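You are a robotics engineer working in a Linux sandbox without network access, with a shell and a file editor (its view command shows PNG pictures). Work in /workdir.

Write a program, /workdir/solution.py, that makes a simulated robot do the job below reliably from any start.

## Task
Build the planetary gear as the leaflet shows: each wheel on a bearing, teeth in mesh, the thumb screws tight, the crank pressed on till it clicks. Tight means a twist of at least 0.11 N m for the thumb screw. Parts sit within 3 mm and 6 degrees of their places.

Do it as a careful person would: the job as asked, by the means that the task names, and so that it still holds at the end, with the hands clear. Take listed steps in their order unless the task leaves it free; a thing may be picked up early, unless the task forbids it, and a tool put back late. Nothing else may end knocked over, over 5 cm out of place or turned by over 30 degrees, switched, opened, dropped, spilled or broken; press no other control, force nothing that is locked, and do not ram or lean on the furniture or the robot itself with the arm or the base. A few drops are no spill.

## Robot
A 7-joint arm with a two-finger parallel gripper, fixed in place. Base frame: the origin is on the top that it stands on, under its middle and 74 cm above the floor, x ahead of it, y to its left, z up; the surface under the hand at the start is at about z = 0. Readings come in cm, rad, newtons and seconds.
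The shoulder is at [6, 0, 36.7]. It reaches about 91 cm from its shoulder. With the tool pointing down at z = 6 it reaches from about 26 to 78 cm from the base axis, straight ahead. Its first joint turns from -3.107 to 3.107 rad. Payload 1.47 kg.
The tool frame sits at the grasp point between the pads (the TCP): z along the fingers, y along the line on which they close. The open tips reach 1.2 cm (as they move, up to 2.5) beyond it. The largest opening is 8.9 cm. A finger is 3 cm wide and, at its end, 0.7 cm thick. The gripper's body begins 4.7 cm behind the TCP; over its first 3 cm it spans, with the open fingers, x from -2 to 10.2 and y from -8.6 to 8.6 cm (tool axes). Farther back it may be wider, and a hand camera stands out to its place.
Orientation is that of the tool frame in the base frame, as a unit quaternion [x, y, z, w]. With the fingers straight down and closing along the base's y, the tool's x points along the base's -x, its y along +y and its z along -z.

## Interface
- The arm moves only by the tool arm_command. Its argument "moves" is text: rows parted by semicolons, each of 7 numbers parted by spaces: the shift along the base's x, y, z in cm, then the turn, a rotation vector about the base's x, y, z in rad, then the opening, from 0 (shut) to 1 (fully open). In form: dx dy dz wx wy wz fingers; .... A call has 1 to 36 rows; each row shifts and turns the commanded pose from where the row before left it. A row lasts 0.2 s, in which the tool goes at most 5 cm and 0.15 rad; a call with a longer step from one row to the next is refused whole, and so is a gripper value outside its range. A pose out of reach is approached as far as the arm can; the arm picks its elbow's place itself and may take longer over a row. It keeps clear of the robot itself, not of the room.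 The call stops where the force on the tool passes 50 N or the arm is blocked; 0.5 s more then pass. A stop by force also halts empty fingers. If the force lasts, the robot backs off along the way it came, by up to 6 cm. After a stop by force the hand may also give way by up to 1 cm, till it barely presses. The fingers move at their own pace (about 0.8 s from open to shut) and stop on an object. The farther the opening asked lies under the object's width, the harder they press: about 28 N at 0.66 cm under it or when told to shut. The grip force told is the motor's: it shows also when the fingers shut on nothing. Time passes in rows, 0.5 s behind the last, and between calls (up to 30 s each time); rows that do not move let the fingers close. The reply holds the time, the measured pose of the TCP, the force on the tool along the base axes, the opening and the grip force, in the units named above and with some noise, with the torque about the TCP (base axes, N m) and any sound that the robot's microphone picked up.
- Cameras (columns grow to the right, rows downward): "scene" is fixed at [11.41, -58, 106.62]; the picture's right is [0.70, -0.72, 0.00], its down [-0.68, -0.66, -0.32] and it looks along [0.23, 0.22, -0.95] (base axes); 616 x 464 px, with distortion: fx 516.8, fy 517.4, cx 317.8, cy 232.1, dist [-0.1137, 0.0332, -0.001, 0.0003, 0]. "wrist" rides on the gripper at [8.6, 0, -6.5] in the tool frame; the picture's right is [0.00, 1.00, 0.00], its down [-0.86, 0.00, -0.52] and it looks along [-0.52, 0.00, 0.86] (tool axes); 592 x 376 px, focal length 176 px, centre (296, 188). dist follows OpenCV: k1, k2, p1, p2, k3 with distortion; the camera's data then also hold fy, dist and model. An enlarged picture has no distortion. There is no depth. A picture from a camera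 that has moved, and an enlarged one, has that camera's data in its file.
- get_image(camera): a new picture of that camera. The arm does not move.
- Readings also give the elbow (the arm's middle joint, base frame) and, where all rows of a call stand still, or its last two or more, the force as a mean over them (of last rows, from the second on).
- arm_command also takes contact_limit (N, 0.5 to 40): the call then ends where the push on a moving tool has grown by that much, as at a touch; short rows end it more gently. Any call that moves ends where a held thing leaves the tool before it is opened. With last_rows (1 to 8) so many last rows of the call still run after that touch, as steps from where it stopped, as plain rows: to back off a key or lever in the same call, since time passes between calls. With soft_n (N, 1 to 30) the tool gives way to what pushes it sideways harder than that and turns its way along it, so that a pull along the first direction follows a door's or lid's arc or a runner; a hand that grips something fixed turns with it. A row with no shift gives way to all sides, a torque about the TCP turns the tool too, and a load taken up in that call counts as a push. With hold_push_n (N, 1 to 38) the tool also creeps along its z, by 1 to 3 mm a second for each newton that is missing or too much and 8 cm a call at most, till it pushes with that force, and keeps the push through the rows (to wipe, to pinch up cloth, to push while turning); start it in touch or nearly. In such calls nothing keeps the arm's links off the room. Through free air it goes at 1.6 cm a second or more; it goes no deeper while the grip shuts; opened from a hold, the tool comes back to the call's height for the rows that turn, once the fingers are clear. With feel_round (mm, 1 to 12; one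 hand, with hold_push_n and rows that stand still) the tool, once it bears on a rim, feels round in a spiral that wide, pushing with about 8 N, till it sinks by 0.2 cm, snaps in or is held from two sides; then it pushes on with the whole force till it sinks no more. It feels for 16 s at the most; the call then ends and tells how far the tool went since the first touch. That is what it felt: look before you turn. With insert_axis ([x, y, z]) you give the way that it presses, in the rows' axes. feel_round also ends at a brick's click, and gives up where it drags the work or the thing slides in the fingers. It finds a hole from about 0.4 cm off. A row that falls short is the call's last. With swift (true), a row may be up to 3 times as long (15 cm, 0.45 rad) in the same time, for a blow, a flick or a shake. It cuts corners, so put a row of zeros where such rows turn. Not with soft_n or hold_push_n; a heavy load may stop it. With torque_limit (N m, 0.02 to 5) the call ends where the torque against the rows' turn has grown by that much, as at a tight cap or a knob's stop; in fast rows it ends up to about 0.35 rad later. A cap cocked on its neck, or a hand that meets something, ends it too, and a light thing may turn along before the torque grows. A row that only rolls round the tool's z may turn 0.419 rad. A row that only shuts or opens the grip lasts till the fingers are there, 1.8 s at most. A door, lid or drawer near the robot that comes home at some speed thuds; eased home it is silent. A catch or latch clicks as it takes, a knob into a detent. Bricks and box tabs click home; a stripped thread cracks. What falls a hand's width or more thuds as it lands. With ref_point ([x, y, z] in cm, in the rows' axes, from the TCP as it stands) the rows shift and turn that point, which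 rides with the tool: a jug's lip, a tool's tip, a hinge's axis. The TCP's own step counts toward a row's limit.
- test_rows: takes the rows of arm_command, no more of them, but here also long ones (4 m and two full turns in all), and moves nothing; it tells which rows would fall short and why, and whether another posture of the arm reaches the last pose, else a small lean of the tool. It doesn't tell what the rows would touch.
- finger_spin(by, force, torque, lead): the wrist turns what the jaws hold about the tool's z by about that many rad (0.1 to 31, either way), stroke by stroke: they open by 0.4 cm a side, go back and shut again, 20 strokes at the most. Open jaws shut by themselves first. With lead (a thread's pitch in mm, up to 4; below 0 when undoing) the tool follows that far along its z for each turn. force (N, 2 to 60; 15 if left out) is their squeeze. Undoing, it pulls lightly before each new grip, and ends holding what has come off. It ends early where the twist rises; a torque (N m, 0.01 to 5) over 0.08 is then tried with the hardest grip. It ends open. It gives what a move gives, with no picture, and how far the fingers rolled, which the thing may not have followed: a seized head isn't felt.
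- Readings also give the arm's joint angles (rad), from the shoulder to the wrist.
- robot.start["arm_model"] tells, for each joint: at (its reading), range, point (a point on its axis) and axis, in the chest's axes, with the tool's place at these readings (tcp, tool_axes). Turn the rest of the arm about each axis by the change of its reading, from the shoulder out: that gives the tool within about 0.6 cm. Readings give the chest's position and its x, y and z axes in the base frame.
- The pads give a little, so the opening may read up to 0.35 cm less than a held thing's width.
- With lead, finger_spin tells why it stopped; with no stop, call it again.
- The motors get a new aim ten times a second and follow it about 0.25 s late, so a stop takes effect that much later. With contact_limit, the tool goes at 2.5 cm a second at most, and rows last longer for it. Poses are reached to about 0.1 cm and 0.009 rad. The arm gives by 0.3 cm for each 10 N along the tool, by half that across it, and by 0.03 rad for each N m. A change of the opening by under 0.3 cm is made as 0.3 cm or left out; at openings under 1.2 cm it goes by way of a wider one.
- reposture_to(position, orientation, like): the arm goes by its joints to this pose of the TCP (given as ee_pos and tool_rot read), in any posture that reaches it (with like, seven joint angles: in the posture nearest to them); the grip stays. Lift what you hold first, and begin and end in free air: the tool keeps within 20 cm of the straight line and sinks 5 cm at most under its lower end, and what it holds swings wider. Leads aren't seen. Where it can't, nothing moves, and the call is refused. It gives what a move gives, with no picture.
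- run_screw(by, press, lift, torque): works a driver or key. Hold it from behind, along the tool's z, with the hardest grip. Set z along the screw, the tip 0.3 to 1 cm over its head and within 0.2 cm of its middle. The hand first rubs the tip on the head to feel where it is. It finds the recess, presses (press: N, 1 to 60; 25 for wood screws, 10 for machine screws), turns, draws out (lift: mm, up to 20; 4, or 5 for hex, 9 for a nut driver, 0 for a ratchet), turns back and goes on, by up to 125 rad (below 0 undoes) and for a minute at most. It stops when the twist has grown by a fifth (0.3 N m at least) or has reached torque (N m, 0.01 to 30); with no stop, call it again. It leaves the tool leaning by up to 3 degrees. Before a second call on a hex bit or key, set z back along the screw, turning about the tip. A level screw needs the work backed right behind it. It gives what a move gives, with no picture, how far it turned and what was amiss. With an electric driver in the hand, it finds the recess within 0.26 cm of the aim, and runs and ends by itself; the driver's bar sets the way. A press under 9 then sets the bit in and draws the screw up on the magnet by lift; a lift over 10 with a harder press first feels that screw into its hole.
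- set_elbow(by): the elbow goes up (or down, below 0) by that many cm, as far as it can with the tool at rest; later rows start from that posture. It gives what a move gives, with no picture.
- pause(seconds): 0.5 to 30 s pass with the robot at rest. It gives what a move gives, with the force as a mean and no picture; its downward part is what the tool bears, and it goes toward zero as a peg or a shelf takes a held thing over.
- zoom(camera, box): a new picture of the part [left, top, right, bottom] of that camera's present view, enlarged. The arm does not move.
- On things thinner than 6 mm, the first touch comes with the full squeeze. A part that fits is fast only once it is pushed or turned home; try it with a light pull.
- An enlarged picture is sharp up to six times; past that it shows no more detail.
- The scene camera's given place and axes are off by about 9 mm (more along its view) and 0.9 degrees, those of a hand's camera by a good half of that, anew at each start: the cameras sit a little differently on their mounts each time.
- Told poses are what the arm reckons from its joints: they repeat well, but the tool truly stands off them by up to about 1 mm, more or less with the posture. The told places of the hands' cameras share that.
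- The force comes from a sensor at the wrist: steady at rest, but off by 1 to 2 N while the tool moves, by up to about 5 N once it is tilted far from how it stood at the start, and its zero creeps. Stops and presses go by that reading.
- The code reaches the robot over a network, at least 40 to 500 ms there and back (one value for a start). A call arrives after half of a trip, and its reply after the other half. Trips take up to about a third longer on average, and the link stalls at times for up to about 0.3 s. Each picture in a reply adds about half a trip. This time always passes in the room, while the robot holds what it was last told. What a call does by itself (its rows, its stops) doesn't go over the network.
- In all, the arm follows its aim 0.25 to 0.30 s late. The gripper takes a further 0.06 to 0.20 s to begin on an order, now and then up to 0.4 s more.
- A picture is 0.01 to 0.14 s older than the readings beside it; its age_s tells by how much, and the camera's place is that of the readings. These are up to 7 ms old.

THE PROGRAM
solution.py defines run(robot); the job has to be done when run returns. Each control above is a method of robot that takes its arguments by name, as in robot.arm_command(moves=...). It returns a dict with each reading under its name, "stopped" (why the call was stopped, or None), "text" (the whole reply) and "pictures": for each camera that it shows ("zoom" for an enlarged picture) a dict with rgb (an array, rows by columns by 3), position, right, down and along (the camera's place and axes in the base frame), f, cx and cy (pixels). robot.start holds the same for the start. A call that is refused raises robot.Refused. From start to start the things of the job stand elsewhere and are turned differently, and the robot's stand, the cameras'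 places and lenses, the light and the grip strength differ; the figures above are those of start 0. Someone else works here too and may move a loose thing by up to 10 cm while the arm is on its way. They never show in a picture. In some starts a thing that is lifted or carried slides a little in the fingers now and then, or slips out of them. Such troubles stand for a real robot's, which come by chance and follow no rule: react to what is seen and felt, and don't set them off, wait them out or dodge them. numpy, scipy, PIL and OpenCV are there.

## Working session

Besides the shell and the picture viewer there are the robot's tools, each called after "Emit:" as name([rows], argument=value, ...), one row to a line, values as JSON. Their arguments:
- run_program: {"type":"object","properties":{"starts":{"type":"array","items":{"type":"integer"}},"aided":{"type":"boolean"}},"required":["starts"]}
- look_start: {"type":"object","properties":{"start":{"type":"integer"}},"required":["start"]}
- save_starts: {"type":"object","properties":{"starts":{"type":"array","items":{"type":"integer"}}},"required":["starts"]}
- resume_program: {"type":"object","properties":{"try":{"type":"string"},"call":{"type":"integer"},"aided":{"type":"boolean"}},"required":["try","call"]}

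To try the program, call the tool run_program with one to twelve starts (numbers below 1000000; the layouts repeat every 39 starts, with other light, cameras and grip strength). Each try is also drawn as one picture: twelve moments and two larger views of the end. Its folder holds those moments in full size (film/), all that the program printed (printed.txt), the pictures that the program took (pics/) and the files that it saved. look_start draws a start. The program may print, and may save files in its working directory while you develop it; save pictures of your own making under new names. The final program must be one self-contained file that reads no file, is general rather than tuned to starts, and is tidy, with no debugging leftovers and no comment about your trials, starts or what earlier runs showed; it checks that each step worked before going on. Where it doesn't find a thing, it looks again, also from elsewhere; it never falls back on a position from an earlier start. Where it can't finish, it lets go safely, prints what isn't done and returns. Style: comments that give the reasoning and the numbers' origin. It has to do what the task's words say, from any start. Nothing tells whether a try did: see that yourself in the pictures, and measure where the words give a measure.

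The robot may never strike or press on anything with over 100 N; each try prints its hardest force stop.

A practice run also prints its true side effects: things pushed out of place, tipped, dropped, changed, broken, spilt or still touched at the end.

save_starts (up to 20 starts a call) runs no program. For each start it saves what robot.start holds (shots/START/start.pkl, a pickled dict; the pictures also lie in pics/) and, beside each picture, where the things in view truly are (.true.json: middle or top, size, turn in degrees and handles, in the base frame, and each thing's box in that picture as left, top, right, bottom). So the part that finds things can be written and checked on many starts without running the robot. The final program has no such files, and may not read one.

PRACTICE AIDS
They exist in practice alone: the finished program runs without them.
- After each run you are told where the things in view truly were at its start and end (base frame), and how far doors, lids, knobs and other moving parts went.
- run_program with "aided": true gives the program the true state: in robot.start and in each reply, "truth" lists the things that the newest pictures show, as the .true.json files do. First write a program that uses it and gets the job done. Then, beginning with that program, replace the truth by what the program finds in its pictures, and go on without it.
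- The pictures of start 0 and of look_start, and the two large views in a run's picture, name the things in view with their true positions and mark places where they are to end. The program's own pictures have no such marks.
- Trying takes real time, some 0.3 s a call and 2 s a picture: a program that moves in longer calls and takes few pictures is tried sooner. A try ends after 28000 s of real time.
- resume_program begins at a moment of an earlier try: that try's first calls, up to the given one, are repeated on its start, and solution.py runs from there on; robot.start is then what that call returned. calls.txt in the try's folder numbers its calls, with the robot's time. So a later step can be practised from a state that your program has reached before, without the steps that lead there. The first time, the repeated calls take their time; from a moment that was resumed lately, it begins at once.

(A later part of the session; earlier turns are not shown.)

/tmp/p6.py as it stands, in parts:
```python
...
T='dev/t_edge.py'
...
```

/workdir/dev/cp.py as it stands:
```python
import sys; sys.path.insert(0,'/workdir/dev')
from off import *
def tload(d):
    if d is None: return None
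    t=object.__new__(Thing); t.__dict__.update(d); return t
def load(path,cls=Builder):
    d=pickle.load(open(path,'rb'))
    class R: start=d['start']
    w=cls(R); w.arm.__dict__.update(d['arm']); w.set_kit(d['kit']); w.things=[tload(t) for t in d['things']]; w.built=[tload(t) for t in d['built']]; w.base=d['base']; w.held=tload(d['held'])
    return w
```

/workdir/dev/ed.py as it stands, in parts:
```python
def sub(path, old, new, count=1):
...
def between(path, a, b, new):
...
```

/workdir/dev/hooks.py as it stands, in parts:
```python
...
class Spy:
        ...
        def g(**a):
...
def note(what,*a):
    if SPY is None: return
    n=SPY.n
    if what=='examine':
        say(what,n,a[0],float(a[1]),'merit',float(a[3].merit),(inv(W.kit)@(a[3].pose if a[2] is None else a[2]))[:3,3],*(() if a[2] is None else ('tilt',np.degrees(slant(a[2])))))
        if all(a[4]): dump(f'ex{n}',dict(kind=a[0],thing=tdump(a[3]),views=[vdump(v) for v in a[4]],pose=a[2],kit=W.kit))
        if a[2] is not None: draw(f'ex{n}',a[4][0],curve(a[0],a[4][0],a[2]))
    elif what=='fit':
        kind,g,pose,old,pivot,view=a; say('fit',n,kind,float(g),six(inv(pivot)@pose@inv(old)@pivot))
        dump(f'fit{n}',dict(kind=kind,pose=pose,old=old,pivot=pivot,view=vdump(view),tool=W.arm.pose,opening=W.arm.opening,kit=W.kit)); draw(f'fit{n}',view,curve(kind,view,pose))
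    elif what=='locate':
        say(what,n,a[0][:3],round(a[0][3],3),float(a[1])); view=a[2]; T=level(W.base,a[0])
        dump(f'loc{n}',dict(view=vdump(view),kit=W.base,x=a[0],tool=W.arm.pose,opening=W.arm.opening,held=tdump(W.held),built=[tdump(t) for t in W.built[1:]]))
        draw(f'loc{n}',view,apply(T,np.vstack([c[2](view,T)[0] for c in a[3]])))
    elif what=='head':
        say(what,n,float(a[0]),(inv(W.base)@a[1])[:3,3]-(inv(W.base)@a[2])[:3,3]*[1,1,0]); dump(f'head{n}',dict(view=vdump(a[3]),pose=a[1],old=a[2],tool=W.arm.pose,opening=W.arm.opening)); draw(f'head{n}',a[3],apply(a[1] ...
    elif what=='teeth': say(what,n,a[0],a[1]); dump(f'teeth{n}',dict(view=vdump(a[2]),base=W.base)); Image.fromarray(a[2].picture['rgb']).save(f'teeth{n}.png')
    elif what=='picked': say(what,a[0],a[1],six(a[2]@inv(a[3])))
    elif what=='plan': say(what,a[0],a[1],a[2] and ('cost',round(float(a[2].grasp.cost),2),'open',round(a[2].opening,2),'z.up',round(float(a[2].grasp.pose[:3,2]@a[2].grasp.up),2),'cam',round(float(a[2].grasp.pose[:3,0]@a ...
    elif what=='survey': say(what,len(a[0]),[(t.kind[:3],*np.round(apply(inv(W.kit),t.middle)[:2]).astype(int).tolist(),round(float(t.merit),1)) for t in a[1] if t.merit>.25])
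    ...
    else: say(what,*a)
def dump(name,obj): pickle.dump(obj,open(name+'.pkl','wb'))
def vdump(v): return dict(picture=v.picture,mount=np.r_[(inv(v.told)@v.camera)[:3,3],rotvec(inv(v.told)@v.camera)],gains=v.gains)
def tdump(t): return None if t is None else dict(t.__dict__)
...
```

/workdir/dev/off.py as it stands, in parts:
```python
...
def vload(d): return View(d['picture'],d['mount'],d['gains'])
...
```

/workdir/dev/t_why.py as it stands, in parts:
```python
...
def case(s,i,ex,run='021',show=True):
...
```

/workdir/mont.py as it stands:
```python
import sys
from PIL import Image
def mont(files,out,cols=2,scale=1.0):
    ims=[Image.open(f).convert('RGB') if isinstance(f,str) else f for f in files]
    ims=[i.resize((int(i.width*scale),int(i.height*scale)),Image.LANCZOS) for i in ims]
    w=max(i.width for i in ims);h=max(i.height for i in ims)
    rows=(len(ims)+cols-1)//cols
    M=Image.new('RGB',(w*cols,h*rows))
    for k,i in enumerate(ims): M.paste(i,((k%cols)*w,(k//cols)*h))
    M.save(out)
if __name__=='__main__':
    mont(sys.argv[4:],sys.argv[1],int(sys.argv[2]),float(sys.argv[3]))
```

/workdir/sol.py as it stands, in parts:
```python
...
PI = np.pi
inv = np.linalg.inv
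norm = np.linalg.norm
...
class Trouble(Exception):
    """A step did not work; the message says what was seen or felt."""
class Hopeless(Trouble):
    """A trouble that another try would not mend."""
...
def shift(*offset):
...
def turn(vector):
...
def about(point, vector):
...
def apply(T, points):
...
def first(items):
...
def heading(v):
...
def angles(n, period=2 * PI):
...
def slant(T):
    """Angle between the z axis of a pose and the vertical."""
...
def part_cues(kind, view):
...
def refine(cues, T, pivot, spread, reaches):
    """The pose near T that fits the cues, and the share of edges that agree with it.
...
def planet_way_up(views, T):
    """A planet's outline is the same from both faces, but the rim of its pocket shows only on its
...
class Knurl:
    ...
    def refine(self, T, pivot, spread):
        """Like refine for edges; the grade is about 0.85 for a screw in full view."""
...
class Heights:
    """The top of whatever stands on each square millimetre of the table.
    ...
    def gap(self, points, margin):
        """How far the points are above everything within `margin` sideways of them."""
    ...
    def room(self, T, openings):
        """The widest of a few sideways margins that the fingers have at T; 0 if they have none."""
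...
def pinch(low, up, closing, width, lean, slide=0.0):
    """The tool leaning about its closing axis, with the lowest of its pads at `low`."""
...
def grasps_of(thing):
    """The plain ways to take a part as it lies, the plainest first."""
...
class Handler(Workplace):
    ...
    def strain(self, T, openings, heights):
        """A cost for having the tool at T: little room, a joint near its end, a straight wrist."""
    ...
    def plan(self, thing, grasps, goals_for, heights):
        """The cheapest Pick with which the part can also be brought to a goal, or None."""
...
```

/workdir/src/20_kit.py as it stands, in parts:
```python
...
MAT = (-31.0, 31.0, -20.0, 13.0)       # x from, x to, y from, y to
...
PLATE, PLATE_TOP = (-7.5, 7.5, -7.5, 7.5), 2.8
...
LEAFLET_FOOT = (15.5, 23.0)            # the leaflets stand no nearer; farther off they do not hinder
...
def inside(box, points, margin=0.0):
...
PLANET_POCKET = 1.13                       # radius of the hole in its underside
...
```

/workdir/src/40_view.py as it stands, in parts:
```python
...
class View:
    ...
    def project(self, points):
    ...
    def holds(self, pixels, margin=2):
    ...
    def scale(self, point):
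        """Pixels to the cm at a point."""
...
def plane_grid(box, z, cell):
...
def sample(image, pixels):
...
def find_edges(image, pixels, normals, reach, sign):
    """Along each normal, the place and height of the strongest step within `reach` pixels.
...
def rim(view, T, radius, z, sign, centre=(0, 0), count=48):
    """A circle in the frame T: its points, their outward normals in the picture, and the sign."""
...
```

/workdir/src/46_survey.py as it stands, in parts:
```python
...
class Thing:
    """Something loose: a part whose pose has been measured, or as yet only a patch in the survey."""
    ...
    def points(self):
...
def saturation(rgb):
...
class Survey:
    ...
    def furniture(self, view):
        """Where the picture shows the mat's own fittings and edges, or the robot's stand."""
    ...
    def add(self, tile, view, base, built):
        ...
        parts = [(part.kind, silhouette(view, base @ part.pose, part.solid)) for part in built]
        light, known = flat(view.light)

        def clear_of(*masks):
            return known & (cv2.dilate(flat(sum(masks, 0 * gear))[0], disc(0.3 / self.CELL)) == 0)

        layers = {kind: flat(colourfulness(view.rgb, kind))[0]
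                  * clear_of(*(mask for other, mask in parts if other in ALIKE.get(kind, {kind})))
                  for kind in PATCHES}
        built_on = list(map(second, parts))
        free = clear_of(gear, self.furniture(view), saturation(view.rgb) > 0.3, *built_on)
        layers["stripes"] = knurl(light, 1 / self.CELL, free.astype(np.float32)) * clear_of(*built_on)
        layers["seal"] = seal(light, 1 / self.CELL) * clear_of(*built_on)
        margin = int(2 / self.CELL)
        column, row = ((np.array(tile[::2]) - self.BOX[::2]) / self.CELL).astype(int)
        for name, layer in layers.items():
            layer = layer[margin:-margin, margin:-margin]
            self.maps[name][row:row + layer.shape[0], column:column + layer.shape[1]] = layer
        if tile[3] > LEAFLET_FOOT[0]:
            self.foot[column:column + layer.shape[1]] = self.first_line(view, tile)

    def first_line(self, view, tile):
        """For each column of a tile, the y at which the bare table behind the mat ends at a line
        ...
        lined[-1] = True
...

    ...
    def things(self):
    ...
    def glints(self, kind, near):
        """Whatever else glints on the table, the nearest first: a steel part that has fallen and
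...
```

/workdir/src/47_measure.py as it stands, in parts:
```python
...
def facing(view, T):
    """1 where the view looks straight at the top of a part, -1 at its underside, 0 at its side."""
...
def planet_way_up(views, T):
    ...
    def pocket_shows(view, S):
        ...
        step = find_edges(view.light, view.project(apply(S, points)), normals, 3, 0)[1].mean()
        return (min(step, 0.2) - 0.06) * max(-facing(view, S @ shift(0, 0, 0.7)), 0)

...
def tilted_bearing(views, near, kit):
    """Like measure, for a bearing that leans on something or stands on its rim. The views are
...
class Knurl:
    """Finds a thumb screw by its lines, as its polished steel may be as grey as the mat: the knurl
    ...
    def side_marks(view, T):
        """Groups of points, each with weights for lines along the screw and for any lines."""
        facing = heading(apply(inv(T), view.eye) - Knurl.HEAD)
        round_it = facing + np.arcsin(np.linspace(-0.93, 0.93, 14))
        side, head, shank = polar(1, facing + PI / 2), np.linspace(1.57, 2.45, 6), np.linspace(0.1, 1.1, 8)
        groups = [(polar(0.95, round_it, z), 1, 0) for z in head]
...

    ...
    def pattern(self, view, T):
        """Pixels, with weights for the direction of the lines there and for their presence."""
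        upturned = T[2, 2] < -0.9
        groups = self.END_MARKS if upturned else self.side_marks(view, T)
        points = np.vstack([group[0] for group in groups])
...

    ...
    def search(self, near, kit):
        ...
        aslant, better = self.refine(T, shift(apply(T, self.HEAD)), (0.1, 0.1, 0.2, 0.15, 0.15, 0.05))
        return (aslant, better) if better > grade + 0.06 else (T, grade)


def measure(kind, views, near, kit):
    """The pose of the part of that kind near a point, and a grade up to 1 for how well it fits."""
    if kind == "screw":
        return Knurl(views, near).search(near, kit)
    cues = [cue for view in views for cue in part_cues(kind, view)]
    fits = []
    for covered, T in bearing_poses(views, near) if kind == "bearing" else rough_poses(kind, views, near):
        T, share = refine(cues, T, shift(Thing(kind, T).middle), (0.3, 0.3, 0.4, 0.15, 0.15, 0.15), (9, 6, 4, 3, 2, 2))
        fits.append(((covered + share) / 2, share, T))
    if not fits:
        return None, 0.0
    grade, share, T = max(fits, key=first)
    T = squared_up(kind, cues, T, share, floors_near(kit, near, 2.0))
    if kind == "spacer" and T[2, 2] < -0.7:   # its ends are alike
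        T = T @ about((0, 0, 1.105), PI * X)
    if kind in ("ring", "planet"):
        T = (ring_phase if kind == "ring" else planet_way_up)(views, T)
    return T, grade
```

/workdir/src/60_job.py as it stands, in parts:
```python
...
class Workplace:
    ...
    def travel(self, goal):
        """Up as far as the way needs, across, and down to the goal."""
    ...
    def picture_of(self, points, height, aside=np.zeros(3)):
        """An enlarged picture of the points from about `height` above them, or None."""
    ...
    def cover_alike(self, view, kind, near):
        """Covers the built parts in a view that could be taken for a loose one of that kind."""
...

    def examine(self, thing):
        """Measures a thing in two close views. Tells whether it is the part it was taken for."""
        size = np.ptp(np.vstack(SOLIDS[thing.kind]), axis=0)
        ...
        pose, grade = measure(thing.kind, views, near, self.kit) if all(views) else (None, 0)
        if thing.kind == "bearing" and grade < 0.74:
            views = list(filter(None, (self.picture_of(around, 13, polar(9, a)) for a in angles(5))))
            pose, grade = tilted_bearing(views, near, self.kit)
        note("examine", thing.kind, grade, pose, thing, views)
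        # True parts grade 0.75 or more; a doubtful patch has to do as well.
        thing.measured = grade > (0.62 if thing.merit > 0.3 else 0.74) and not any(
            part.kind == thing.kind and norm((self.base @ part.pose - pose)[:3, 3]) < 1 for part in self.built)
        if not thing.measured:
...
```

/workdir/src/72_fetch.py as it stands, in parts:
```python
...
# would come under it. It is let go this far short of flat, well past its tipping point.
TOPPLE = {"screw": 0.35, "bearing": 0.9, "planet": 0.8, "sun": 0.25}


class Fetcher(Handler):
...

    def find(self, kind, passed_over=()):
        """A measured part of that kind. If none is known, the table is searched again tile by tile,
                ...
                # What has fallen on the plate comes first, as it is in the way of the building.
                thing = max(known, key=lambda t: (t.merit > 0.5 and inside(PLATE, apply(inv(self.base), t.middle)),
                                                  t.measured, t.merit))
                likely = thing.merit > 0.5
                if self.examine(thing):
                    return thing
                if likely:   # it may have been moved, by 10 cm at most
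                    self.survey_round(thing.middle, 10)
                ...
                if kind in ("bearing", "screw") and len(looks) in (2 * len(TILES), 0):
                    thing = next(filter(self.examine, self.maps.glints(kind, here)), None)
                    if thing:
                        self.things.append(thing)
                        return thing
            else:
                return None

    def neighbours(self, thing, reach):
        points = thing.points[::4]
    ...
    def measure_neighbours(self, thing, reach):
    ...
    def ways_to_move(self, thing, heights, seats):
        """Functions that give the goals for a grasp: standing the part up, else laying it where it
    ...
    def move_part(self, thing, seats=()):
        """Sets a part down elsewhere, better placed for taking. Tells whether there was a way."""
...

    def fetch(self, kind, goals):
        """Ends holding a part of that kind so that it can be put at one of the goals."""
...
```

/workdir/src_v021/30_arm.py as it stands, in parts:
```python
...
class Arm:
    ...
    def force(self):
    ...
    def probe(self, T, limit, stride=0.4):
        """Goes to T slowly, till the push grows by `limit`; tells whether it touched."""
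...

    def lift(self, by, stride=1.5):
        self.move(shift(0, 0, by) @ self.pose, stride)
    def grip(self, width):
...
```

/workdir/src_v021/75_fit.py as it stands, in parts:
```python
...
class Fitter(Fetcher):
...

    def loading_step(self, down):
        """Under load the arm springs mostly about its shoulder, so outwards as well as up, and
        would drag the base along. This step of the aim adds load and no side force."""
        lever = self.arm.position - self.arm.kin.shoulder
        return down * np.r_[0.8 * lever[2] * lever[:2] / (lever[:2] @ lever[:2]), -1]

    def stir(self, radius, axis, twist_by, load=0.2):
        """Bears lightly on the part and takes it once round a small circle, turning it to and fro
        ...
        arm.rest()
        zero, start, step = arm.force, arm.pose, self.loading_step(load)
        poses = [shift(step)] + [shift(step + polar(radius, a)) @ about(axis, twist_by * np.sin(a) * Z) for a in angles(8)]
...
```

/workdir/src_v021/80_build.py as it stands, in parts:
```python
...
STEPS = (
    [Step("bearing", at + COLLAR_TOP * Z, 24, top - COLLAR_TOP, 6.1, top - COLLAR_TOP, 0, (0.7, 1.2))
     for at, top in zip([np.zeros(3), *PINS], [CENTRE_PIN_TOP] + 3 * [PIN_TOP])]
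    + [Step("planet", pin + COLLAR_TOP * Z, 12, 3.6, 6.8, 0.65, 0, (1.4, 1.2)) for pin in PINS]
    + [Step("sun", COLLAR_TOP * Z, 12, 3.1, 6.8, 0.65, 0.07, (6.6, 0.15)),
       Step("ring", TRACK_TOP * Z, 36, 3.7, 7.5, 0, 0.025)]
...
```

View /workdir/v/a.png

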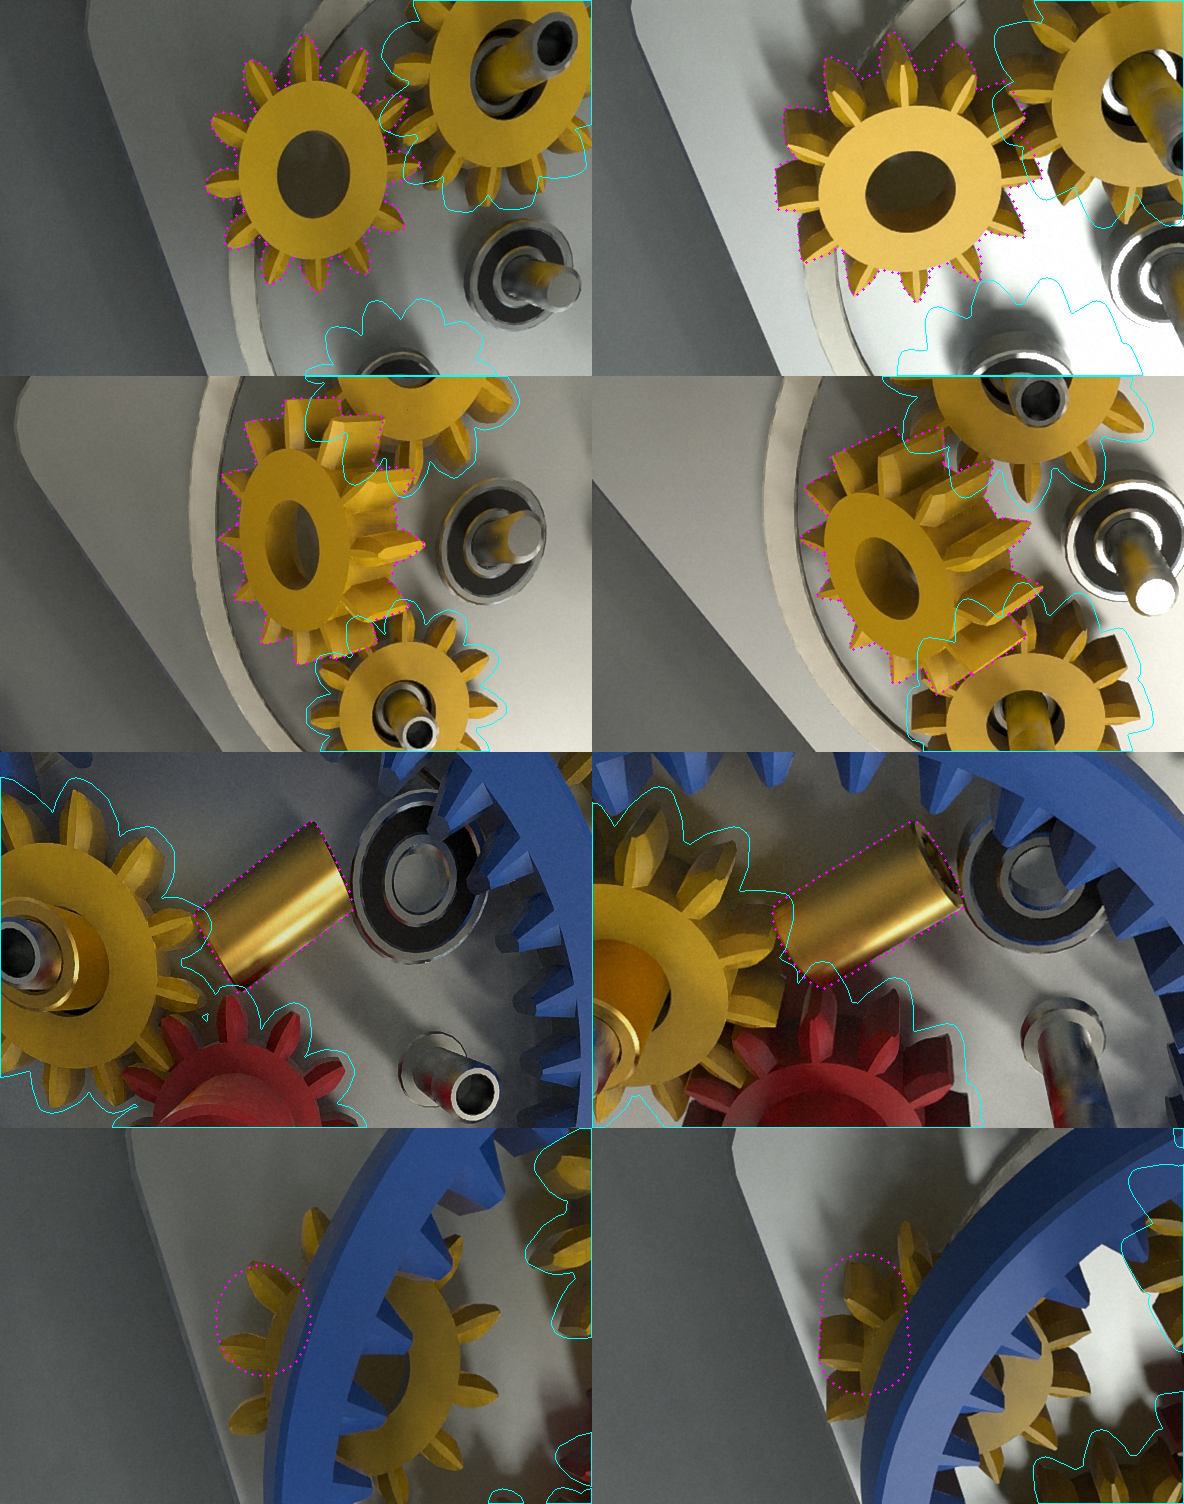

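```bash
cd /workdir && cat > dev/t_x.py <<'EOF'
import sys; sys.path.insert(0,'/workdir/dev')
from cp import *
rows=[]
for p in sorted(glob.glob('/workdir/runs/02[01]_start*/ex*.pkl')):
    if __import__('os').path.getsize(p)<1e5: continue
    d=pickle.load(open(p,'rb'))
    if d['kind']!='planet' or d['pose'] is None: continue
    views=[vload(v) for v in d['views']]; T=d['pose']
    cues=[c for v in views for c in part_cues('planet',v)]
    _,sh=refine(cues,T,shift(T[:3,3]),(.01,)*6,(2,))
    if sh<.7: continue
    S=planet_way_up(views,T)
    U=T if T[2,2]>0 else T@about((0,0,.7),PI*X)
    st=[find_edges(v.light,v.project(apply(U@about((0,0,.7),PI*X),rim(v,U@about((0,0,.7),PI*X),PLANET_POCKET,0,0)[0])),rim(v,U@about((0,0,.7),PI*X),PLANET_POCKET,0,0)[1],3,0)[1].mean() for v in views]
    rows.append(max(st))
    if S[2,2]<.9 or T[2,2]<.9 or max(st)>.03: print(p[14:],round(sh,2),round(np.degrees(slant(T))),'->',round(np.degrees(slant(S))),np.round(st,3))
print(len(rows),np.percentile(rows,[50,90,97]))
EOF
python3 dev/t_x.py; for s in 0 2 6 8 9 11 12 15 16 17 18 19; do grep -H "DROP .* screw" runs/021_start$s/log.txt | cut -c6-110; done
```

```text
021_start0/ex517.pkl 0.96 39 -> 39 [0.008 0.009]
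021_start15/ex458.pkl 0.96 0 -> 180 [0.276 0.267]
021_start15/ex571.pkl 0.98 0 -> 180 [0.287 0.247]
021_start15/ex671.pkl 0.95 0 -> 180 [0.348 0.214]
021_start15/ex801.pkl 0.9 0 -> 180 [0.281 0.346]
021_start15/ex829.pkl 0.98 0 -> 180 [0.266 0.293]
021_start17/ex1045.pkl 0.91 12 -> 12 [0.015 0.069]
021_start17/ex1148.pkl 0.94 13 -> 13 [0.014 0.053]
021_start17/ex944.pkl 0.94 13 -> 13 [0.014 0.042]
021_start18/ex1083.pkl 0.81 6 -> 6 [0.017 0.053]
021_start18/ex1172.pkl 0.92 6 -> 6 [0.017 0.05 ]
021_start18/ex1257.pkl 0.94 5 -> 5 [0.016 0.064]
021_start18/ex890.pkl 0.74 0 -> 0 [0.018 0.042]
021_start18/ex988.pkl 0.87 6 -> 6 [0.017 0.044]
021_start19/ex1046.pkl 0.96 36 -> 36 [0.02  0.018]
021_start19/ex1089.pkl 0.89 36 -> 36 [0.02  0.018]
021_start19/ex1137.pkl 0.96 35 -> 35 [0.019 0.02 ]
021_start19/ex479.pkl 0.96 37 -> 37 [0.02  0.019]
021_start19/ex498.pkl 0.93 37 -> 37 [0.018 0.021]
021_start19/ex517.pkl 0.96 37 -> 37 [0.02  0.021]
021_start19/ex536.pkl 0.96 37 -> 37 [0.017 0.018]
021_start19/ex997.pkl 0.91 36 -> 36 [0.021 0.019]
021_start6/ex442.pkl 0.94 27 -> 27 [0.008 0.01 ]
021_start9/ex944.pkl 0.93 54 -> 54 [0.009 0.009]
125 [0.013 0.035 0.279]
021_start0/log.txt:# DROP 13 screw [ 6.95 -1.76  8.45] now [  3.87 -12.49   1.72]
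021_start0/log.txt:# DROP 15 screw [-0.84 -7.58  8.35] now [ -1.93 -17.02   1.72]
021_start2/log.txt:# DROP 13 screw [ 0.45  8.76 14.22] now [0.85 9.31 2.16]
021_start2/log.txt:# DROP 14 screw [-0.96 -7.64 14.29] now [0.85 9.31 2.16]
021_start6/log.txt:# DROP 14 screw [-3.09 -5.63 14.14] now [ -5.53 -10.62   1.59]
021_start8/log.txt:# DROP 14 screw [-5.68  0.35 14.08] now [-6.24 -0.21  6.  ]
021_start11/log.txt:# DROP 13 screw [-4.8   4.13 14.25] now [-3.47  2.04  4.75]
021_start19/log.txt:# DROP 13 screw [ 1.09  2.27 14.1 ] now [3.98 0.89 4.41]
021_start19/log.txt:# DROP 14 screw [ 8.93 -0.59  8.45] now [3.98 0.89 4.41]
```

```bash
cd /workdir && sed -i 's/return (min(step, 0.2) - 0.06)/return (min(step, 0.22) - 0.11)/' src/47_measure.py && python3 mont.py v/a.png 2 1 runs/021_start2/drop13.jpg runs/021_start8/drop14.jpg runs/021_start11/drop13.jpg runs/021_start19/drop13.jpg; for s in 2 8 11 19; do echo == $s; grep -A60 "DROP 1[34] screw" runs/021_start$s/log.txt | grep "^#" | cut -c1-200 | head -12; grep "examine .* screw" runs/021_start$s/log.txt | tail -14 | cut -c1-100; done
```

```text
== 2
# DROP 13 screw [ 0.45  8.76 14.22] now [0.85 9.31 2.16]
# TROUBLE test drop
# survey 3 [('scr', -5, 15, 1.3), ('scr', 0, 8, 1.2), ('scr', -11, 16, 1.0), ('scr', -9, 16, 1.0)]
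# examine 900 screw 0.88 merit 2.1 [23.92 -8.56  1.76] tilt 90.0
# plan screw direct None
# plan screw grasp lying None
# plan screw awkwa lying ('cost', 1.1, 'open', 3.72, 'z.up', -0.96, 'cam', 0.3)
# fit 903 screw 0.93 [-0.03 -0.01  0.   -0.    0.   -0.  ]
# picked screw 2.48 [-0.04  0.   -0.01 -0.    0.    0.01]
# goal 0.37
# fit 912 screw 0.78 [-0.02 -0.03 -0.09  0.    0.01  0.  ]
# fit 912 screw 0.78 [ 0.   -0.04 -0.15  0.   -0.    0.  ]
# examine 1346 screw 0.26 merit 2.72 [-2.7  12.77  0.21] tilt 64.17
# examine 1350 screw 0.24 merit 1.05 [15.55 13.19  0.96] tilt 90.0
# examine 1354 screw 0.31 merit 2.63 [-12.74  16.67   0.21] tilt 64.17
# examine 1358 screw 0.26 merit 1.08 [24.99 12.89  0.2 ] tilt 64.17
# examine 1362 screw 0.26 merit 1.07 [30.24 13.1   0.95] tilt 90.0
# examine 1371 screw 0.32 merit 0.05 [-13.33  17.05   0.96] tilt 90.0
# examine 1375 screw 0.27 merit 0.05 [-14.26  17.27   0.97] tilt 90.0
# examine 1379 screw 0.17 merit 0.05 [ 59.74 -12.04  -0.  ] tilt 0.0
# examine 1383 screw 0.19 merit 0.05 [60.51 -2.73  0.19] tilt 64.17
# examine 1387 screw 0.21 merit 0.05 [59.97 -2.71  0.18] tilt 64.17
# examine 1391 screw 0.19 merit 0.05 [60.11 11.87  0.21] tilt 64.17
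# examine 1395 screw 0.22 merit 0.05 [59.82 15.05  0.2 ] tilt 64.17
# examine 1399 screw 0.23 merit 0.05 [61.2  17.6   0.93] tilt 90.0
# examine 1432 screw 0.31 merit 0.05 [-17.17  17.94   0.2 ] tilt 64.17
== 8
# DROP 14 screw [-5.68  0.35 14.08] now [-6.24 -0.21  6.  ]
# TROUBLE test drop
# survey 4 [('spa', 0, 14, 0.6), ('scr', 5, 16, 0.3)]
# examine 1100 screw 0.88 merit 2.03 [ 19.95 -19.06   0.95] tilt 90.0
# plan screw direct None
# plan screw grasp lying ('cost', 1.02, 'open', 3.1, 'z.up', -0.97, 'cam', 0.26)
# fit 1103 screw 0.79 [ 0.04  0.09  0.   -0.   -0.    0.01]
# picked screw 1.8 [ 0.06  0.    0.02 -0.   -0.    0.  ]
# goal 0.39
# fit 1112 screw 0.64 [-0.02 -0.05 -0.11 -0.    0.03 -0.01]
# fit 1112 screw 0.63 [ 0.   -0.04 -0.15 -0.    0.   -0.01]
# examine 1121 screw 0.82 merit 1.0 [15.1   0.69  1.76] tilt 90.0
# examine 270 screw 0.9 merit 2.0 [ 2.73 11.64  1.75] tilt 90.0
# examine 278 screw 0.38 merit 1.22 [ 7.52 16.44  0.22] tilt 64.17
# examine 863 screw 0.79 merit 1.57 [ 13.76 -16.49   1.73] tilt 90.0
# examine 924 screw 0.31 merit 1.17 [ 2.84 17.15  0.97] tilt 90.0
# examine 928 screw 0.4 merit 1.25 [ 6.42 16.38  0.21] tilt 64.17
# examine 945 screw 0.31 merit 0.3 [ 5.91 17.09  0.2 ] tilt 64.17
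# examine 949 screw 0.33 merit 0.31 [10.49 19.04  0.92] tilt 90.0
# examine 1020 screw 0.82 merit 1.0 [ 13.72 -16.46   1.75] tilt 90.0
# examine 1047 screw 0.88 merit 2.25 [10.27  9.55  1.76] tilt 90.0
# examine 1067 screw 0.84 merit 1.0 [16.08  1.21  1.76] tilt 90.0
# examine 1100 screw 0.88 merit 2.03 [ 19.95 -19.06   0.95] tilt 90.0
# examine 1121 screw 0.82 merit 1.0 [15.1   0.69  1.76] tilt 90.0
== 11
# DROP 13 screw [-4.8   4.13 14.25] now [-3.47  2.04  4.75]
# TROUBLE test drop
# survey 2 [('spa', -6, 1, 0.4), ('rin', 0, -2, 0.5), ('scr', -5, 1, 1.5)]
# examine 1351 screw 0.88 merit 2.21 [ 27.12 -10.09   1.75] tilt 90.0
# plan screw direct None
# plan screw grasp lying ('cost', 0.82, 'open', 2.5, 'z.up', -0.97, 'cam', -0.26)
# fit 1354 screw 0.68 [-0.02  0.01  0.   -0.   -0.    0.  ]
# picked screw 1.79 [ 0.02  0.   -0.03 -0.   -0.    0.  ]
# goal 0.13
# fit 1361 screw 0.49 [-0.01 -0.01 -0.05 -0.    0.    0.03]
# fit 1361 screw 0.49 [-0.   -0.01 -0.04 -0.   -0.    0.04]
# examine 1371 screw 0.83 merit 1.0 [20.03  5.21  1.75] tilt 90.0
# examine 1053 screw 0.25 merit 1.03 [12.23 12.93  0.2 ] tilt 64.17
# examine 1057 screw 0.24 merit 1.04 [ 9.69 13.04  0.95] tilt 90.0
# examine 1296 screw 0.93 merit 2.28 [18.29  4.55  1.72] tilt 90.0
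# examine 1320 screw 0.83 merit 1.0 [21.96  0.7   1.75] tilt 90.0
# examine 1351 screw 0.88 merit 2.21 [ 27.12 -10.09   1.75] tilt 90.0
# examine 1371 screw 0.83 merit 1.0 [20.03  5.21  1.75] tilt 90.0
== 19
# DROP 13 screw [ 1.09  2.27 14.1 ] now [3.98 0.89 4.41]
# TROUBLE test drop
# survey 4 [('pla', 9, -1, 0.7), ('pla', 3, 1, 0.3), ('spa', 0, 15, 0.6), ('car', -1, -1, 0.9), ('cra', 10, -17, 0.9)]
# examine 1218 screw 0.82 merit 2.03 [ 30.52 -11.64   1.76] tilt 90.0
# plan screw direct ('cost', 1.12, 'open', 3.1, 'z.up', -0.71, 'cam', 0.71)
# fit 1225 screw 0.83 [-0.    0.05  0.   -0.   -0.    0.02]
# picked screw 1.8 [-0.07  0.    0.01  0.   -0.    0.  ]
# goal 0.36
# fit 1231 screw 0.46 [ 0.13 -0.   -0.04  0.    0.01 -0.  ]
# fit 1231 screw 0.45 [ 0.   -0.04 -0.06  0.    0.   -0.01]
# locate 1232 [-0.04  0.01  0.01] -0.0 0.8
# tap [0. 0.] [-0.02  0.02  0.06] 0.14 [-0.1 -0.1 -0.1]
# examine 1040 screw 0.44 merit 0.53 [4.72 0.43 5.28] tilt 180.0
# examine 1161 screw 0.91 merit 2.22 [  9.22 -10.65   1.75] tilt 90.0
# examine 1185 screw 0.86 merit 1.0 [  0.73 -12.41   1.72] tilt 90.0
# examine 1218 screw 0.82 merit 2.03 [ 30.52 -11.64   1.76] tilt 90.0
# examine 1247 screw 0.83 merit 1.88 [29.01 -3.2   1.74] tilt 90.0
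# examine 1270 screw 0.82 merit 1.0 [16.78 -1.52  1.74] tilt 90.0
# examine 1300 screw 0.78 merit 2.01 [19.26 -5.51  1.75] tilt 90.0
# examine 1319 screw 0.79 merit 1.0 [16.74 -1.52  1.78] tilt 90.0
# examine 1348 screw 0.22 merit 1.3 [ 13.44 -12.91   1.74] tilt 90.0
# examine 1360 screw 0.24 merit 1.58 [  8.83 -14.3    1.71] tilt 90.0
# examine 1381 screw 0.15 merit 1.25 [-38.11  17.5    0.95] tilt 90.0
# examine 1388 screw 0.3 merit 0.39 [ 13.93 -11.21   1.75] tilt 90.0
# examine 1433 screw 0.15 merit 1.45 [-5.8   1.19  2.99] tilt 64.17
# examine 1437 screw 0.7 merit 4.28 [4.16 2.17 4.01] tilt 89.2
```

View /workdir/v/a.png

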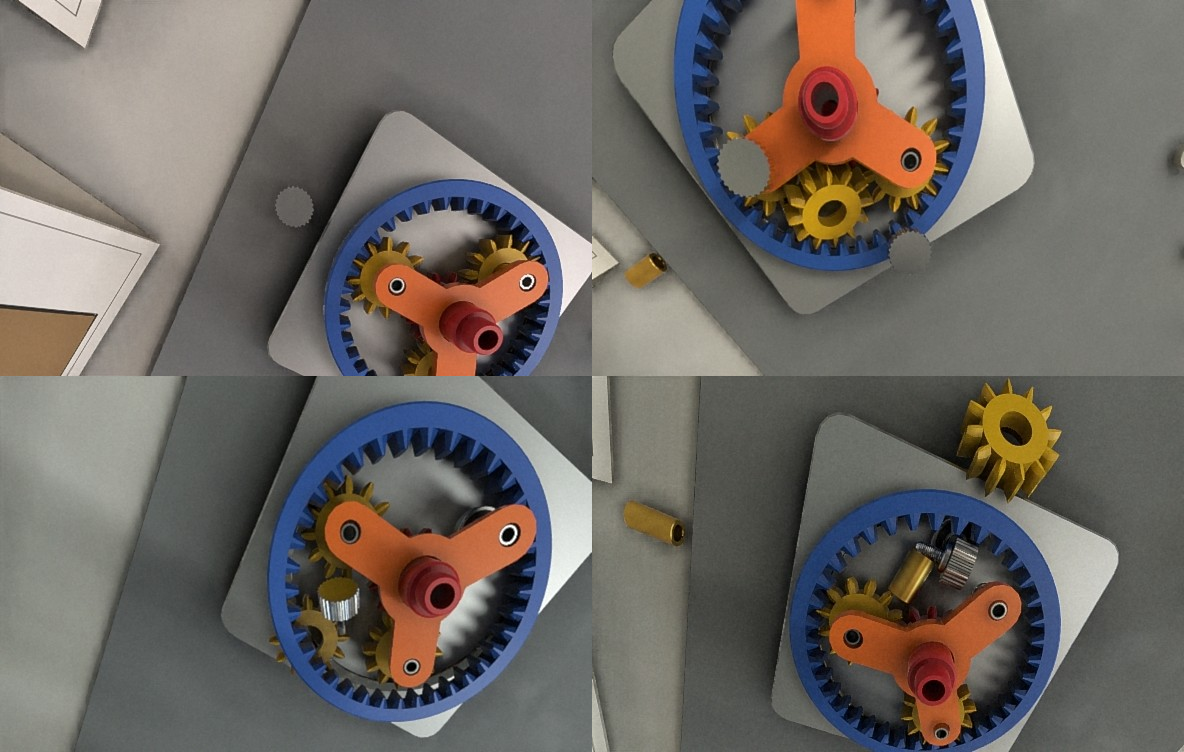

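```bash
cd /workdir && cat > /tmp/e2.py <<'EOF'
import sys; sys.path.insert(0,'/workdir/dev')
from ed import *
# --- survey: leaflets masked
sub('src/46_survey.py','''        light, known = flat(view.light)

        def clear_of''','''        light, known = flat(view.light)
        margin = int(2 / self.CELL)
        column, row = ((np.array(tile[::2]) - self.BOX[::2]) / self.CELL).astype(int)
        columns = slice(column, column + known.shape[1] - 2 * margin)
        if tile[3] > LEAFLET_FOOT[0]:
            self.foot[columns] = self.first_line(view, tile)
        on_leaflet = plane_grid(box, 0, self.CELL)[..., 1] - np.pad(self.foot[columns], margin, "edge")
        known &= on_leaflet < 0.5

        def clear_of''')
sub('src/46_survey.py','''        free = clear_of(gear, self.furniture(view), saturation(view.rgb) > 0.3, *built_on)
''','''        free = clear_of(gear, self.furniture(view), saturation(view.rgb) > 0.3, *built_on) & (on_leaflet < -0.9)
''')
between('src/46_survey.py','''        margin = int(2 / self.CELL)
        column, row = ((np.array(tile[::2]) - self.BOX[::2]) / self.CELL).astype(int)
        for name''','    def first_line','''        for name, layer in layers.items():
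            layer = layer[margin:-margin, margin:-margin]
            self.maps[name][row:row + len(layer), columns] = layer

''')
# --- screws at any slant
sub('src/47_measure.py','''        upturned = T[2, 2] < -0.9
''','''        upturned = facing(view, T) < -0.86
''')
sub('src/47_measure.py','''        facing = heading(apply(inv(T), view.eye) - Knurl.HEAD)
        round_it = facing + np.arcsin(np.linspace(-0.93, 0.93, 14))
        side, head, shank = polar(1, facing + PI / 2), np''','''        front = heading(apply(inv(T), view.eye) - Knurl.HEAD)
        round_it = front + np.arcsin(np.linspace(-0.93, 0.93, 14))
        side, head, shank = polar(1, front + PI / 2), np''')
sub('src/47_measure.py','''        return (aslant, better) if better > grade + 0.06 else (T, grade)
''','''        return (aslant, better) if better > grade + 0.06 else (T, grade)

    def busiest(self, near, reach):
        """The point above a patch of the table at which the views agree most on close lines."""
        square = (near[0] - reach, near[0] + reach, near[1] - reach, near[1] + reach)
        grid = np.stack([plane_grid(square, z, 0.2).reshape(-1, 3) for z in np.arange(0.8, 9.5, 0.2)])
        busy = 0
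        for view, field in zip(self.views, self.fields):
            pixels = view.project(grid)
            lines = norm(cv2.GaussianBlur(field[..., :2], (0, 0), 0.35 * view.scale(near)), axis=-1)
            busy = busy + sample(lines, pixels) * view.holds(pixels)
        return grid.reshape(-1, 3)[busy.argmax()]

    def search_askew(self, near):
        """Like search, in views from all round, for a screw at any slant and height."""
        head, tries = self.busiest(near, 2.5), []
        offsets = np.vstack([plane_grid((-0.6, 0.61, -0.6, 0.61), z, 0.2).reshape(-1, 3) for z in np.arange(-0.6, 0.61, 0.2)])
        for tilt in np.linspace(0, PI, 9):
            for a in angles(1 + int(15 * np.sin(tilt))):
                T = shift(head) @ turn(polar(tilt, a)) @ shift(-np.array(self.HEAD))
                scores = self.scores(T, offsets)
                tries.append((scores.max(), shift(offsets[scores.argmax()]) @ T))
        fits = [self.refine(T, T @ shift(self.HEAD), (0.12, 0.12, 0.12, 0.15, 0.15, 0))
                for _, T in sorted(tries, key=first, reverse=True)[:4]]
        T, grade = max(fits, key=second)
        return T, 1.35 * grade   # some of the views show it end on or hidden
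''')
sub('src/60_job.py','''    def examine(self, thing):
        """Measures a thing in two close views. Tells whether it is the part it was taken for."""''','''    def views_round(self, kind, near, radius, height):
        """Pictures of a place from all round it, 40 degrees aslant, for a part of that kind."""
        around = near + np.vstack([polar(radius, angles(8)), [2 * Z]])
        views = list(filter(None, (self.picture_of(around, height, polar(0.8 * height, a)) for a in angles(5))))
        for view in views:
            self.cover_alike(view, kind, near)
        return views

    def examine(self, thing, thorough=False):
        """Measures a thing in two close views; a steel part that does not show well from above is
        looked at from all round if need be. Tells whether it is the part it was taken for."""''')
sub('src/60_job.py','''        if thing.kind == "bearing" and grade < 0.74:
            views = list(filter(None, (self.picture_of(around, 13, polar(9, a)) for a in angles(5))))
            pose, grade = tilted_bearing(views, near, self.kit)
''','''        if thing.kind == "bearing" and grade < 0.74:
            views = self.views_round("bearing", near, radius, 12)
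            pose, grade = tilted_bearing(views, near, self.kit)
        if thing.kind == "screw" and grade < 0.62 and thorough:
            views = self.views_round("screw", near + Z, 3.2, 13)
            pose, grade = Knurl(views, near).search_askew(near) if len(views) > 2 else (None, 0)
''')
# --- find
sub('src/72_fetch.py','''                if self.examine(thing):
                    return thing
                if likely:''','''                if self.examine(thing, thorough=likely):
                    return thing
                if likely:''')
sub('src/72_fetch.py','''                    thing = next(filter(self.examine, self.maps.glints(kind, here)), None)
                    if thing:
                        self.things.append(thing)
                        return thing
''','''                    for order, thing in enumerate(self.on_the_gear(kind) + self.maps.glints(kind, here)):
                        if self.examine(thing, thorough=order < 4):
                            self.things.append(thing)
                            return thing
''')
sub('src/72_fetch.py','''    def neighbours(self''','''    def on_the_gear(self, kind):
        """The likeliest place of a screw that has fallen onto the gear, which the survey leaves out."""
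        centre = apply(self.base, 5 * Z)
        views = self.views_round(kind, centre, 7.5, 17) if kind == "screw" else []
        note("gear", views)
        return [Thing(kind, shift(Knurl(views, centre).busiest(centre, 7.5) - Knurl.HEAD))] if views else []

    def neighbours(self''')
# --- drag
between('src/72_fetch.py','    def fetch(self',None,'''    def drag(self, thing):
        """Slides a hemmed-in part into the open, with the shut finger tips bearing on it: they
        hold better than the ground does. Tells whether there was a way."""
        arm, heights, middle = self.arm, self.heights(thing), thing.middle
        body = np.vstack([middle + share * (thing.points[::2] - middle) for share in (0.5, 0.9)])
        top, grasps = np.r_[middle[:2], thing.points[:, 2].max()], grasps_of(thing)[:72:3]
        hands = [(4 * abs(lean) + abs(slide), pinch(top, Z, polar(1, a), SHUT, lean, slide)) for a in angles(24)
                 for lean, slide in ((0, 0), (0, 0.9), (0, -0.9), (0.3, 0), (-0.3, 0), (0.6, 0), (-0.6, 0))]
        hands = [(cost + self.strain(T, (SHUT,), heights), T) for cost, T in hands]
        hands = [T for cost, T in sorted(hands, key=first) if cost < np.inf]
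        options = []
        for move in (polar(length, a) for length in (1.5, 3, 4.5) for a in angles(16)):
            way = [shift(share * move) for share in np.linspace(0.1, 1, 10)]
            if (min(heights.gap(apply(P, body), 0) for P in way) < min(heights.gap(body, 0), 0) - 0.05
                    or heights.gap(middle + [move], 0) > heights.gap(middle[None], 0) + 0.3):   # it would fall
                continue
            T = next((T for T in hands if all(heights.room(P @ T, (SHUT,)) for P in way[::3])
                      and self.strain(way[-1] @ T, (SHUT,), heights) < np.inf), None)
            if T is not None:
                roomy = sum(heights.room(way[-1] @ thing.pose @ g.pose, (g.width + 1.2,)) for g in grasps)
                options.append((roomy - 0.05 * norm(move), move, T))
        roomy, move, T = max(options, key=first, default=(0, None, None))
        note("drag", thing.kind, len(hands), len(options), roomy, move)
        if roomy <= 0:
            return False
        self.scene = middle
        arm.grip(SHUT)
        self.travel(shift(0, 0, 3) @ T)
        arm.move(shift(0, 0, 0.8) @ T)
        if arm.probe(shift(0, 0, -0.5) @ T, 2.5, 0.2):
            arm.rows([np.r_[arm.loading_step(0.12), 0, 0, 0]])
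            arm.rows([np.r_[move / 15, 0, 0, 0]] * 15, contact_limit=7)
            thing.pose = shift((arm.position - T[:3, 3]) * [1, 1, 0]) @ thing.pose
        arm.lift(3.5, 0.7)
        return True

    def make_room(self, thing):
        """Does one thing to free a hemmed-in part, the least first. Tells whether there was one."""
        phantoms = [other for other in self.neighbours(thing, 6) if other.merit < 0.3]
        self.things = [other for other in self.things if other not in phantoms]
        close, farther = ([other for other in self.neighbours(thing, reach) if other.measured][:4] for reach in (2, 9))
        return bool(phantoms or any(map(self.move_part, close)) or self.drag(thing)
                    or any(map(self.move_part, farther[len(close):])))

    def fetch(self, kind, goals):
        """Ends holding a part of that kind so that it can be put at one of the goals."""
        passed_over = []
        for _ in range(14):
            thing = self.find(kind, passed_over)
            if thing is None and not passed_over:
                raise Hopeless(f"no {kind} is to be found")
            if thing is None:   # each of them is hemmed in
                if not any(map(self.make_room, passed_over)):
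                    raise Trouble(f"the fingers cannot get at the {kind}")
                passed_over = []
                continue
            if apply(inv(self.kit), thing.points)[:, 1].max() > MAT[3]:   # here the hand needs all the room there is
                self.fixed = Heights(self.kit, self.maps.leaflet_foot)
            for reach in (3.0, 9.0):
                self.measure_neighbours(thing, reach)
                fitting = [grasp for grasp in grasps_of(thing) if grasp.fitting]
                pick = self.plan(thing, fitting, lambda grasp: goals, self.heights(thing))
                note("plan", kind, "direct", pick)
                if pick:
                    return self.pick(thing, pick)
                if self.move_part(thing, goals):
                    break
            else:
                if not (self.on_plate(thing) and self.make_room(thing)):
                    passed_over.append(thing)
        raise Trouble(f"the {kind} could not be stood up")


''')
sub('src/72_fetch.py','''(t.merit > 0.5 and inside(PLATE, apply(inv(self.base), t.middle)),
                                                  t.measured, t.merit))''','''(t.merit > 0.5 and self.on_plate(t), t.measured, t.merit))''')
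sub('src/72_fetch.py','''    def find(self''','''    def on_plate(self, thing):
        return inside(PLATE, apply(inv(self.base), thing.middle))

    def find(self''')
sub('src/72_fetch.py','''"sun": 0.25}
''','''"sun": 0.25}
SHUT = 0.15   # an opening at which the tips act as one, but do not squeeze each other
''')
between('src/75_fit.py','    def loading_step','    def stir','')
sub('src/75_fit.py','self.loading_step','arm.loading_step',0)
sub('src/30_arm.py','''    def lift(self''','''    def loading_step(self, down):
        """Under load the arm springs mostly about its shoulder, so outwards as well as up, and
        would drag the base along. This step of the aim adds load and no side force."""
        lever = self.position - self.kin.shoulder
        return down * np.r_[0.8 * lever[2] * lever[:2] / (lever[:2] @ lever[:2]), -1]

    def lift(self''')
sub('src/80_build.py','(6.6, 0.15))','(6.6, SHUT))')
sub('dev/hooks.py',"    elif what=='picked':","    elif what=='gear': a[0] and dump(f'gear{n}',dict(views=[vdump(v) for v in a[0]],base=W.base,built=[tdump(t) for t in W.built]))\n    elif what=='picked':")
sub('dev/hooks.py',"pose=a[2],kit=W.kit))\n        if a[2]","pose=a[2],kit=W.kit,base=W.base,built=[tdump(t) for t in W.built]))\n        if a[2]")
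EOF
python3 /tmp/e2.py && ./build.sh && cat > dev/t_drag.py <<'EOF'
import sys; sys.path.insert(0,'/workdir/dev')
from t_why import *
class Stop(Exception): pass
def nt(what,*a):
    if what=='drag': print('  DRAG',*a); MOVE[0]=a[-1]; raise Stop
MOVE=[None]
for c in eval(sys.argv[1]):
    w,th,H=case(*c); sol.note=nt; t0=time.time()
    try: w.drag(th)
    except Stop: pass
    if MOVE[0] is not None:
        print('  kit move',w.kit[:3,:3].T@MOVE[0],round(time.time()-t0,1)); th.pose=shift(MOVE[0])@th.pose; i=c[1]
        seats=[w.base@shift(STEPS[i].place)@turn(a*Z) for a in angles(STEPS[i].turns)]
        fit=[g for g in grasps_of(th) if g.fitting]; p=w.plan(th,fit,lambda g:seats,H); print('  then direct',p and (round(p.grasp.cost,2),p.opening))
        for f in (grasps_of,awkward_grasps): print('  then',[(way.__name__,(lambda p:p and round(p.grasp.cost,2))(w.plan(th,f(th),way,H))) for way in w.ways_to_move(th,H,seats)])
EOF
python3 dev/t_drag.py "[(18,3,352),(8,11,920),(6,11,803),(17,3,313),(19,10,781)]"
```

```text
== 18 3 bearing [-1.312 -1.772  3.077] axis [-0.  0.  1.] reach 44
  direct None
   grasps_of 312 room 0 strain ok 0 [('standing', None)] 3.0
   awkward_grasps 624 room 0 strain ok 0 [('standing', None)] 8.4
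  DRAG bearing 0 0 0 None
foot [17.562 17.562 15.625 15.5   15.5  ]
== 8 11 spacer [-0.195 14.512  0.734] axis [0.027 1.    0.   ] reach 39
  direct None
   grasps_of 260 room 1 strain ok 0 [('standing', None), ('lying', None)] 4.1
   awkward_grasps 920 room 4 strain ok 0 [('standing', None), ('lying', None)] 16.9
  DRAG spacer 62 6 1.265 [-4.5  0.   0. ]
  kit move [-4.5    0.006  0.   ] 1.1
  then direct None
  then [('standing', None), ('lying', np.float64(1.08))]
  then [('standing', None), ('lying', 0.47)]
== 6 11 spacer [-8.596  0.615  1.94 ] axis [-0. -0.  1.] reach 34
  direct None
   grasps_of 624 room 4 strain ok 0 [('standing', None)] 7.0
   awkward_grasps 1248 room 19 strain ok 4 [('standing', np.float64(1.2))] 20.9
  DRAG spacer 94 27 23.025 [-4.5  0.   0. ]
  kit move [-4.5    0.006  0.   ] 2.0
  then direct (0.0, 2.5)
  then [('standing', 0.0)]
  then [('standing', np.float64(0.6))]
== 17 3 bearing [ 2.936 -3.641  3.069] axis [ 0. -0.  1.] reach 48
  direct None
   grasps_of 312 room 0 strain ok 0 [('standing', None)] 3.4
   awkward_grasps 624 room 148 strain ok 146 [('standing', 0)] 7.1
  DRAG bearing 24 6 0.175 [-1.386  0.574  0.   ]
  kit move [-1.386 -0.573  0.   ] 0.8
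  then direct None
  then [('standing', np.float64(0.6))]
  then [('standing', np.float64(0.55))]
foot [18.25  18.117 16.5   16.375 16.375]
== 19 10 spacer [ 0.089 14.835  0.711] axis [ 0.012  1.    -0.   ] reach 48
  direct None
   grasps_of 260 room 2 strain ok 0 [('standing', None), ('lying', None)] 3.9
   awkward_grasps 920 room 9 strain ok 7 [('standing', None), ('lying', 1.33)] 46.6
  DRAG spacer 71 8 1.265 [-3.182  3.182  0.   ]
  kit move [-4.5    0.005  0.   ] 1.2
  then direct None
  then [('standing', None), ('lying', np.float64(1.08))]
  then [('standing', None), ('lying', 0.13)]
```

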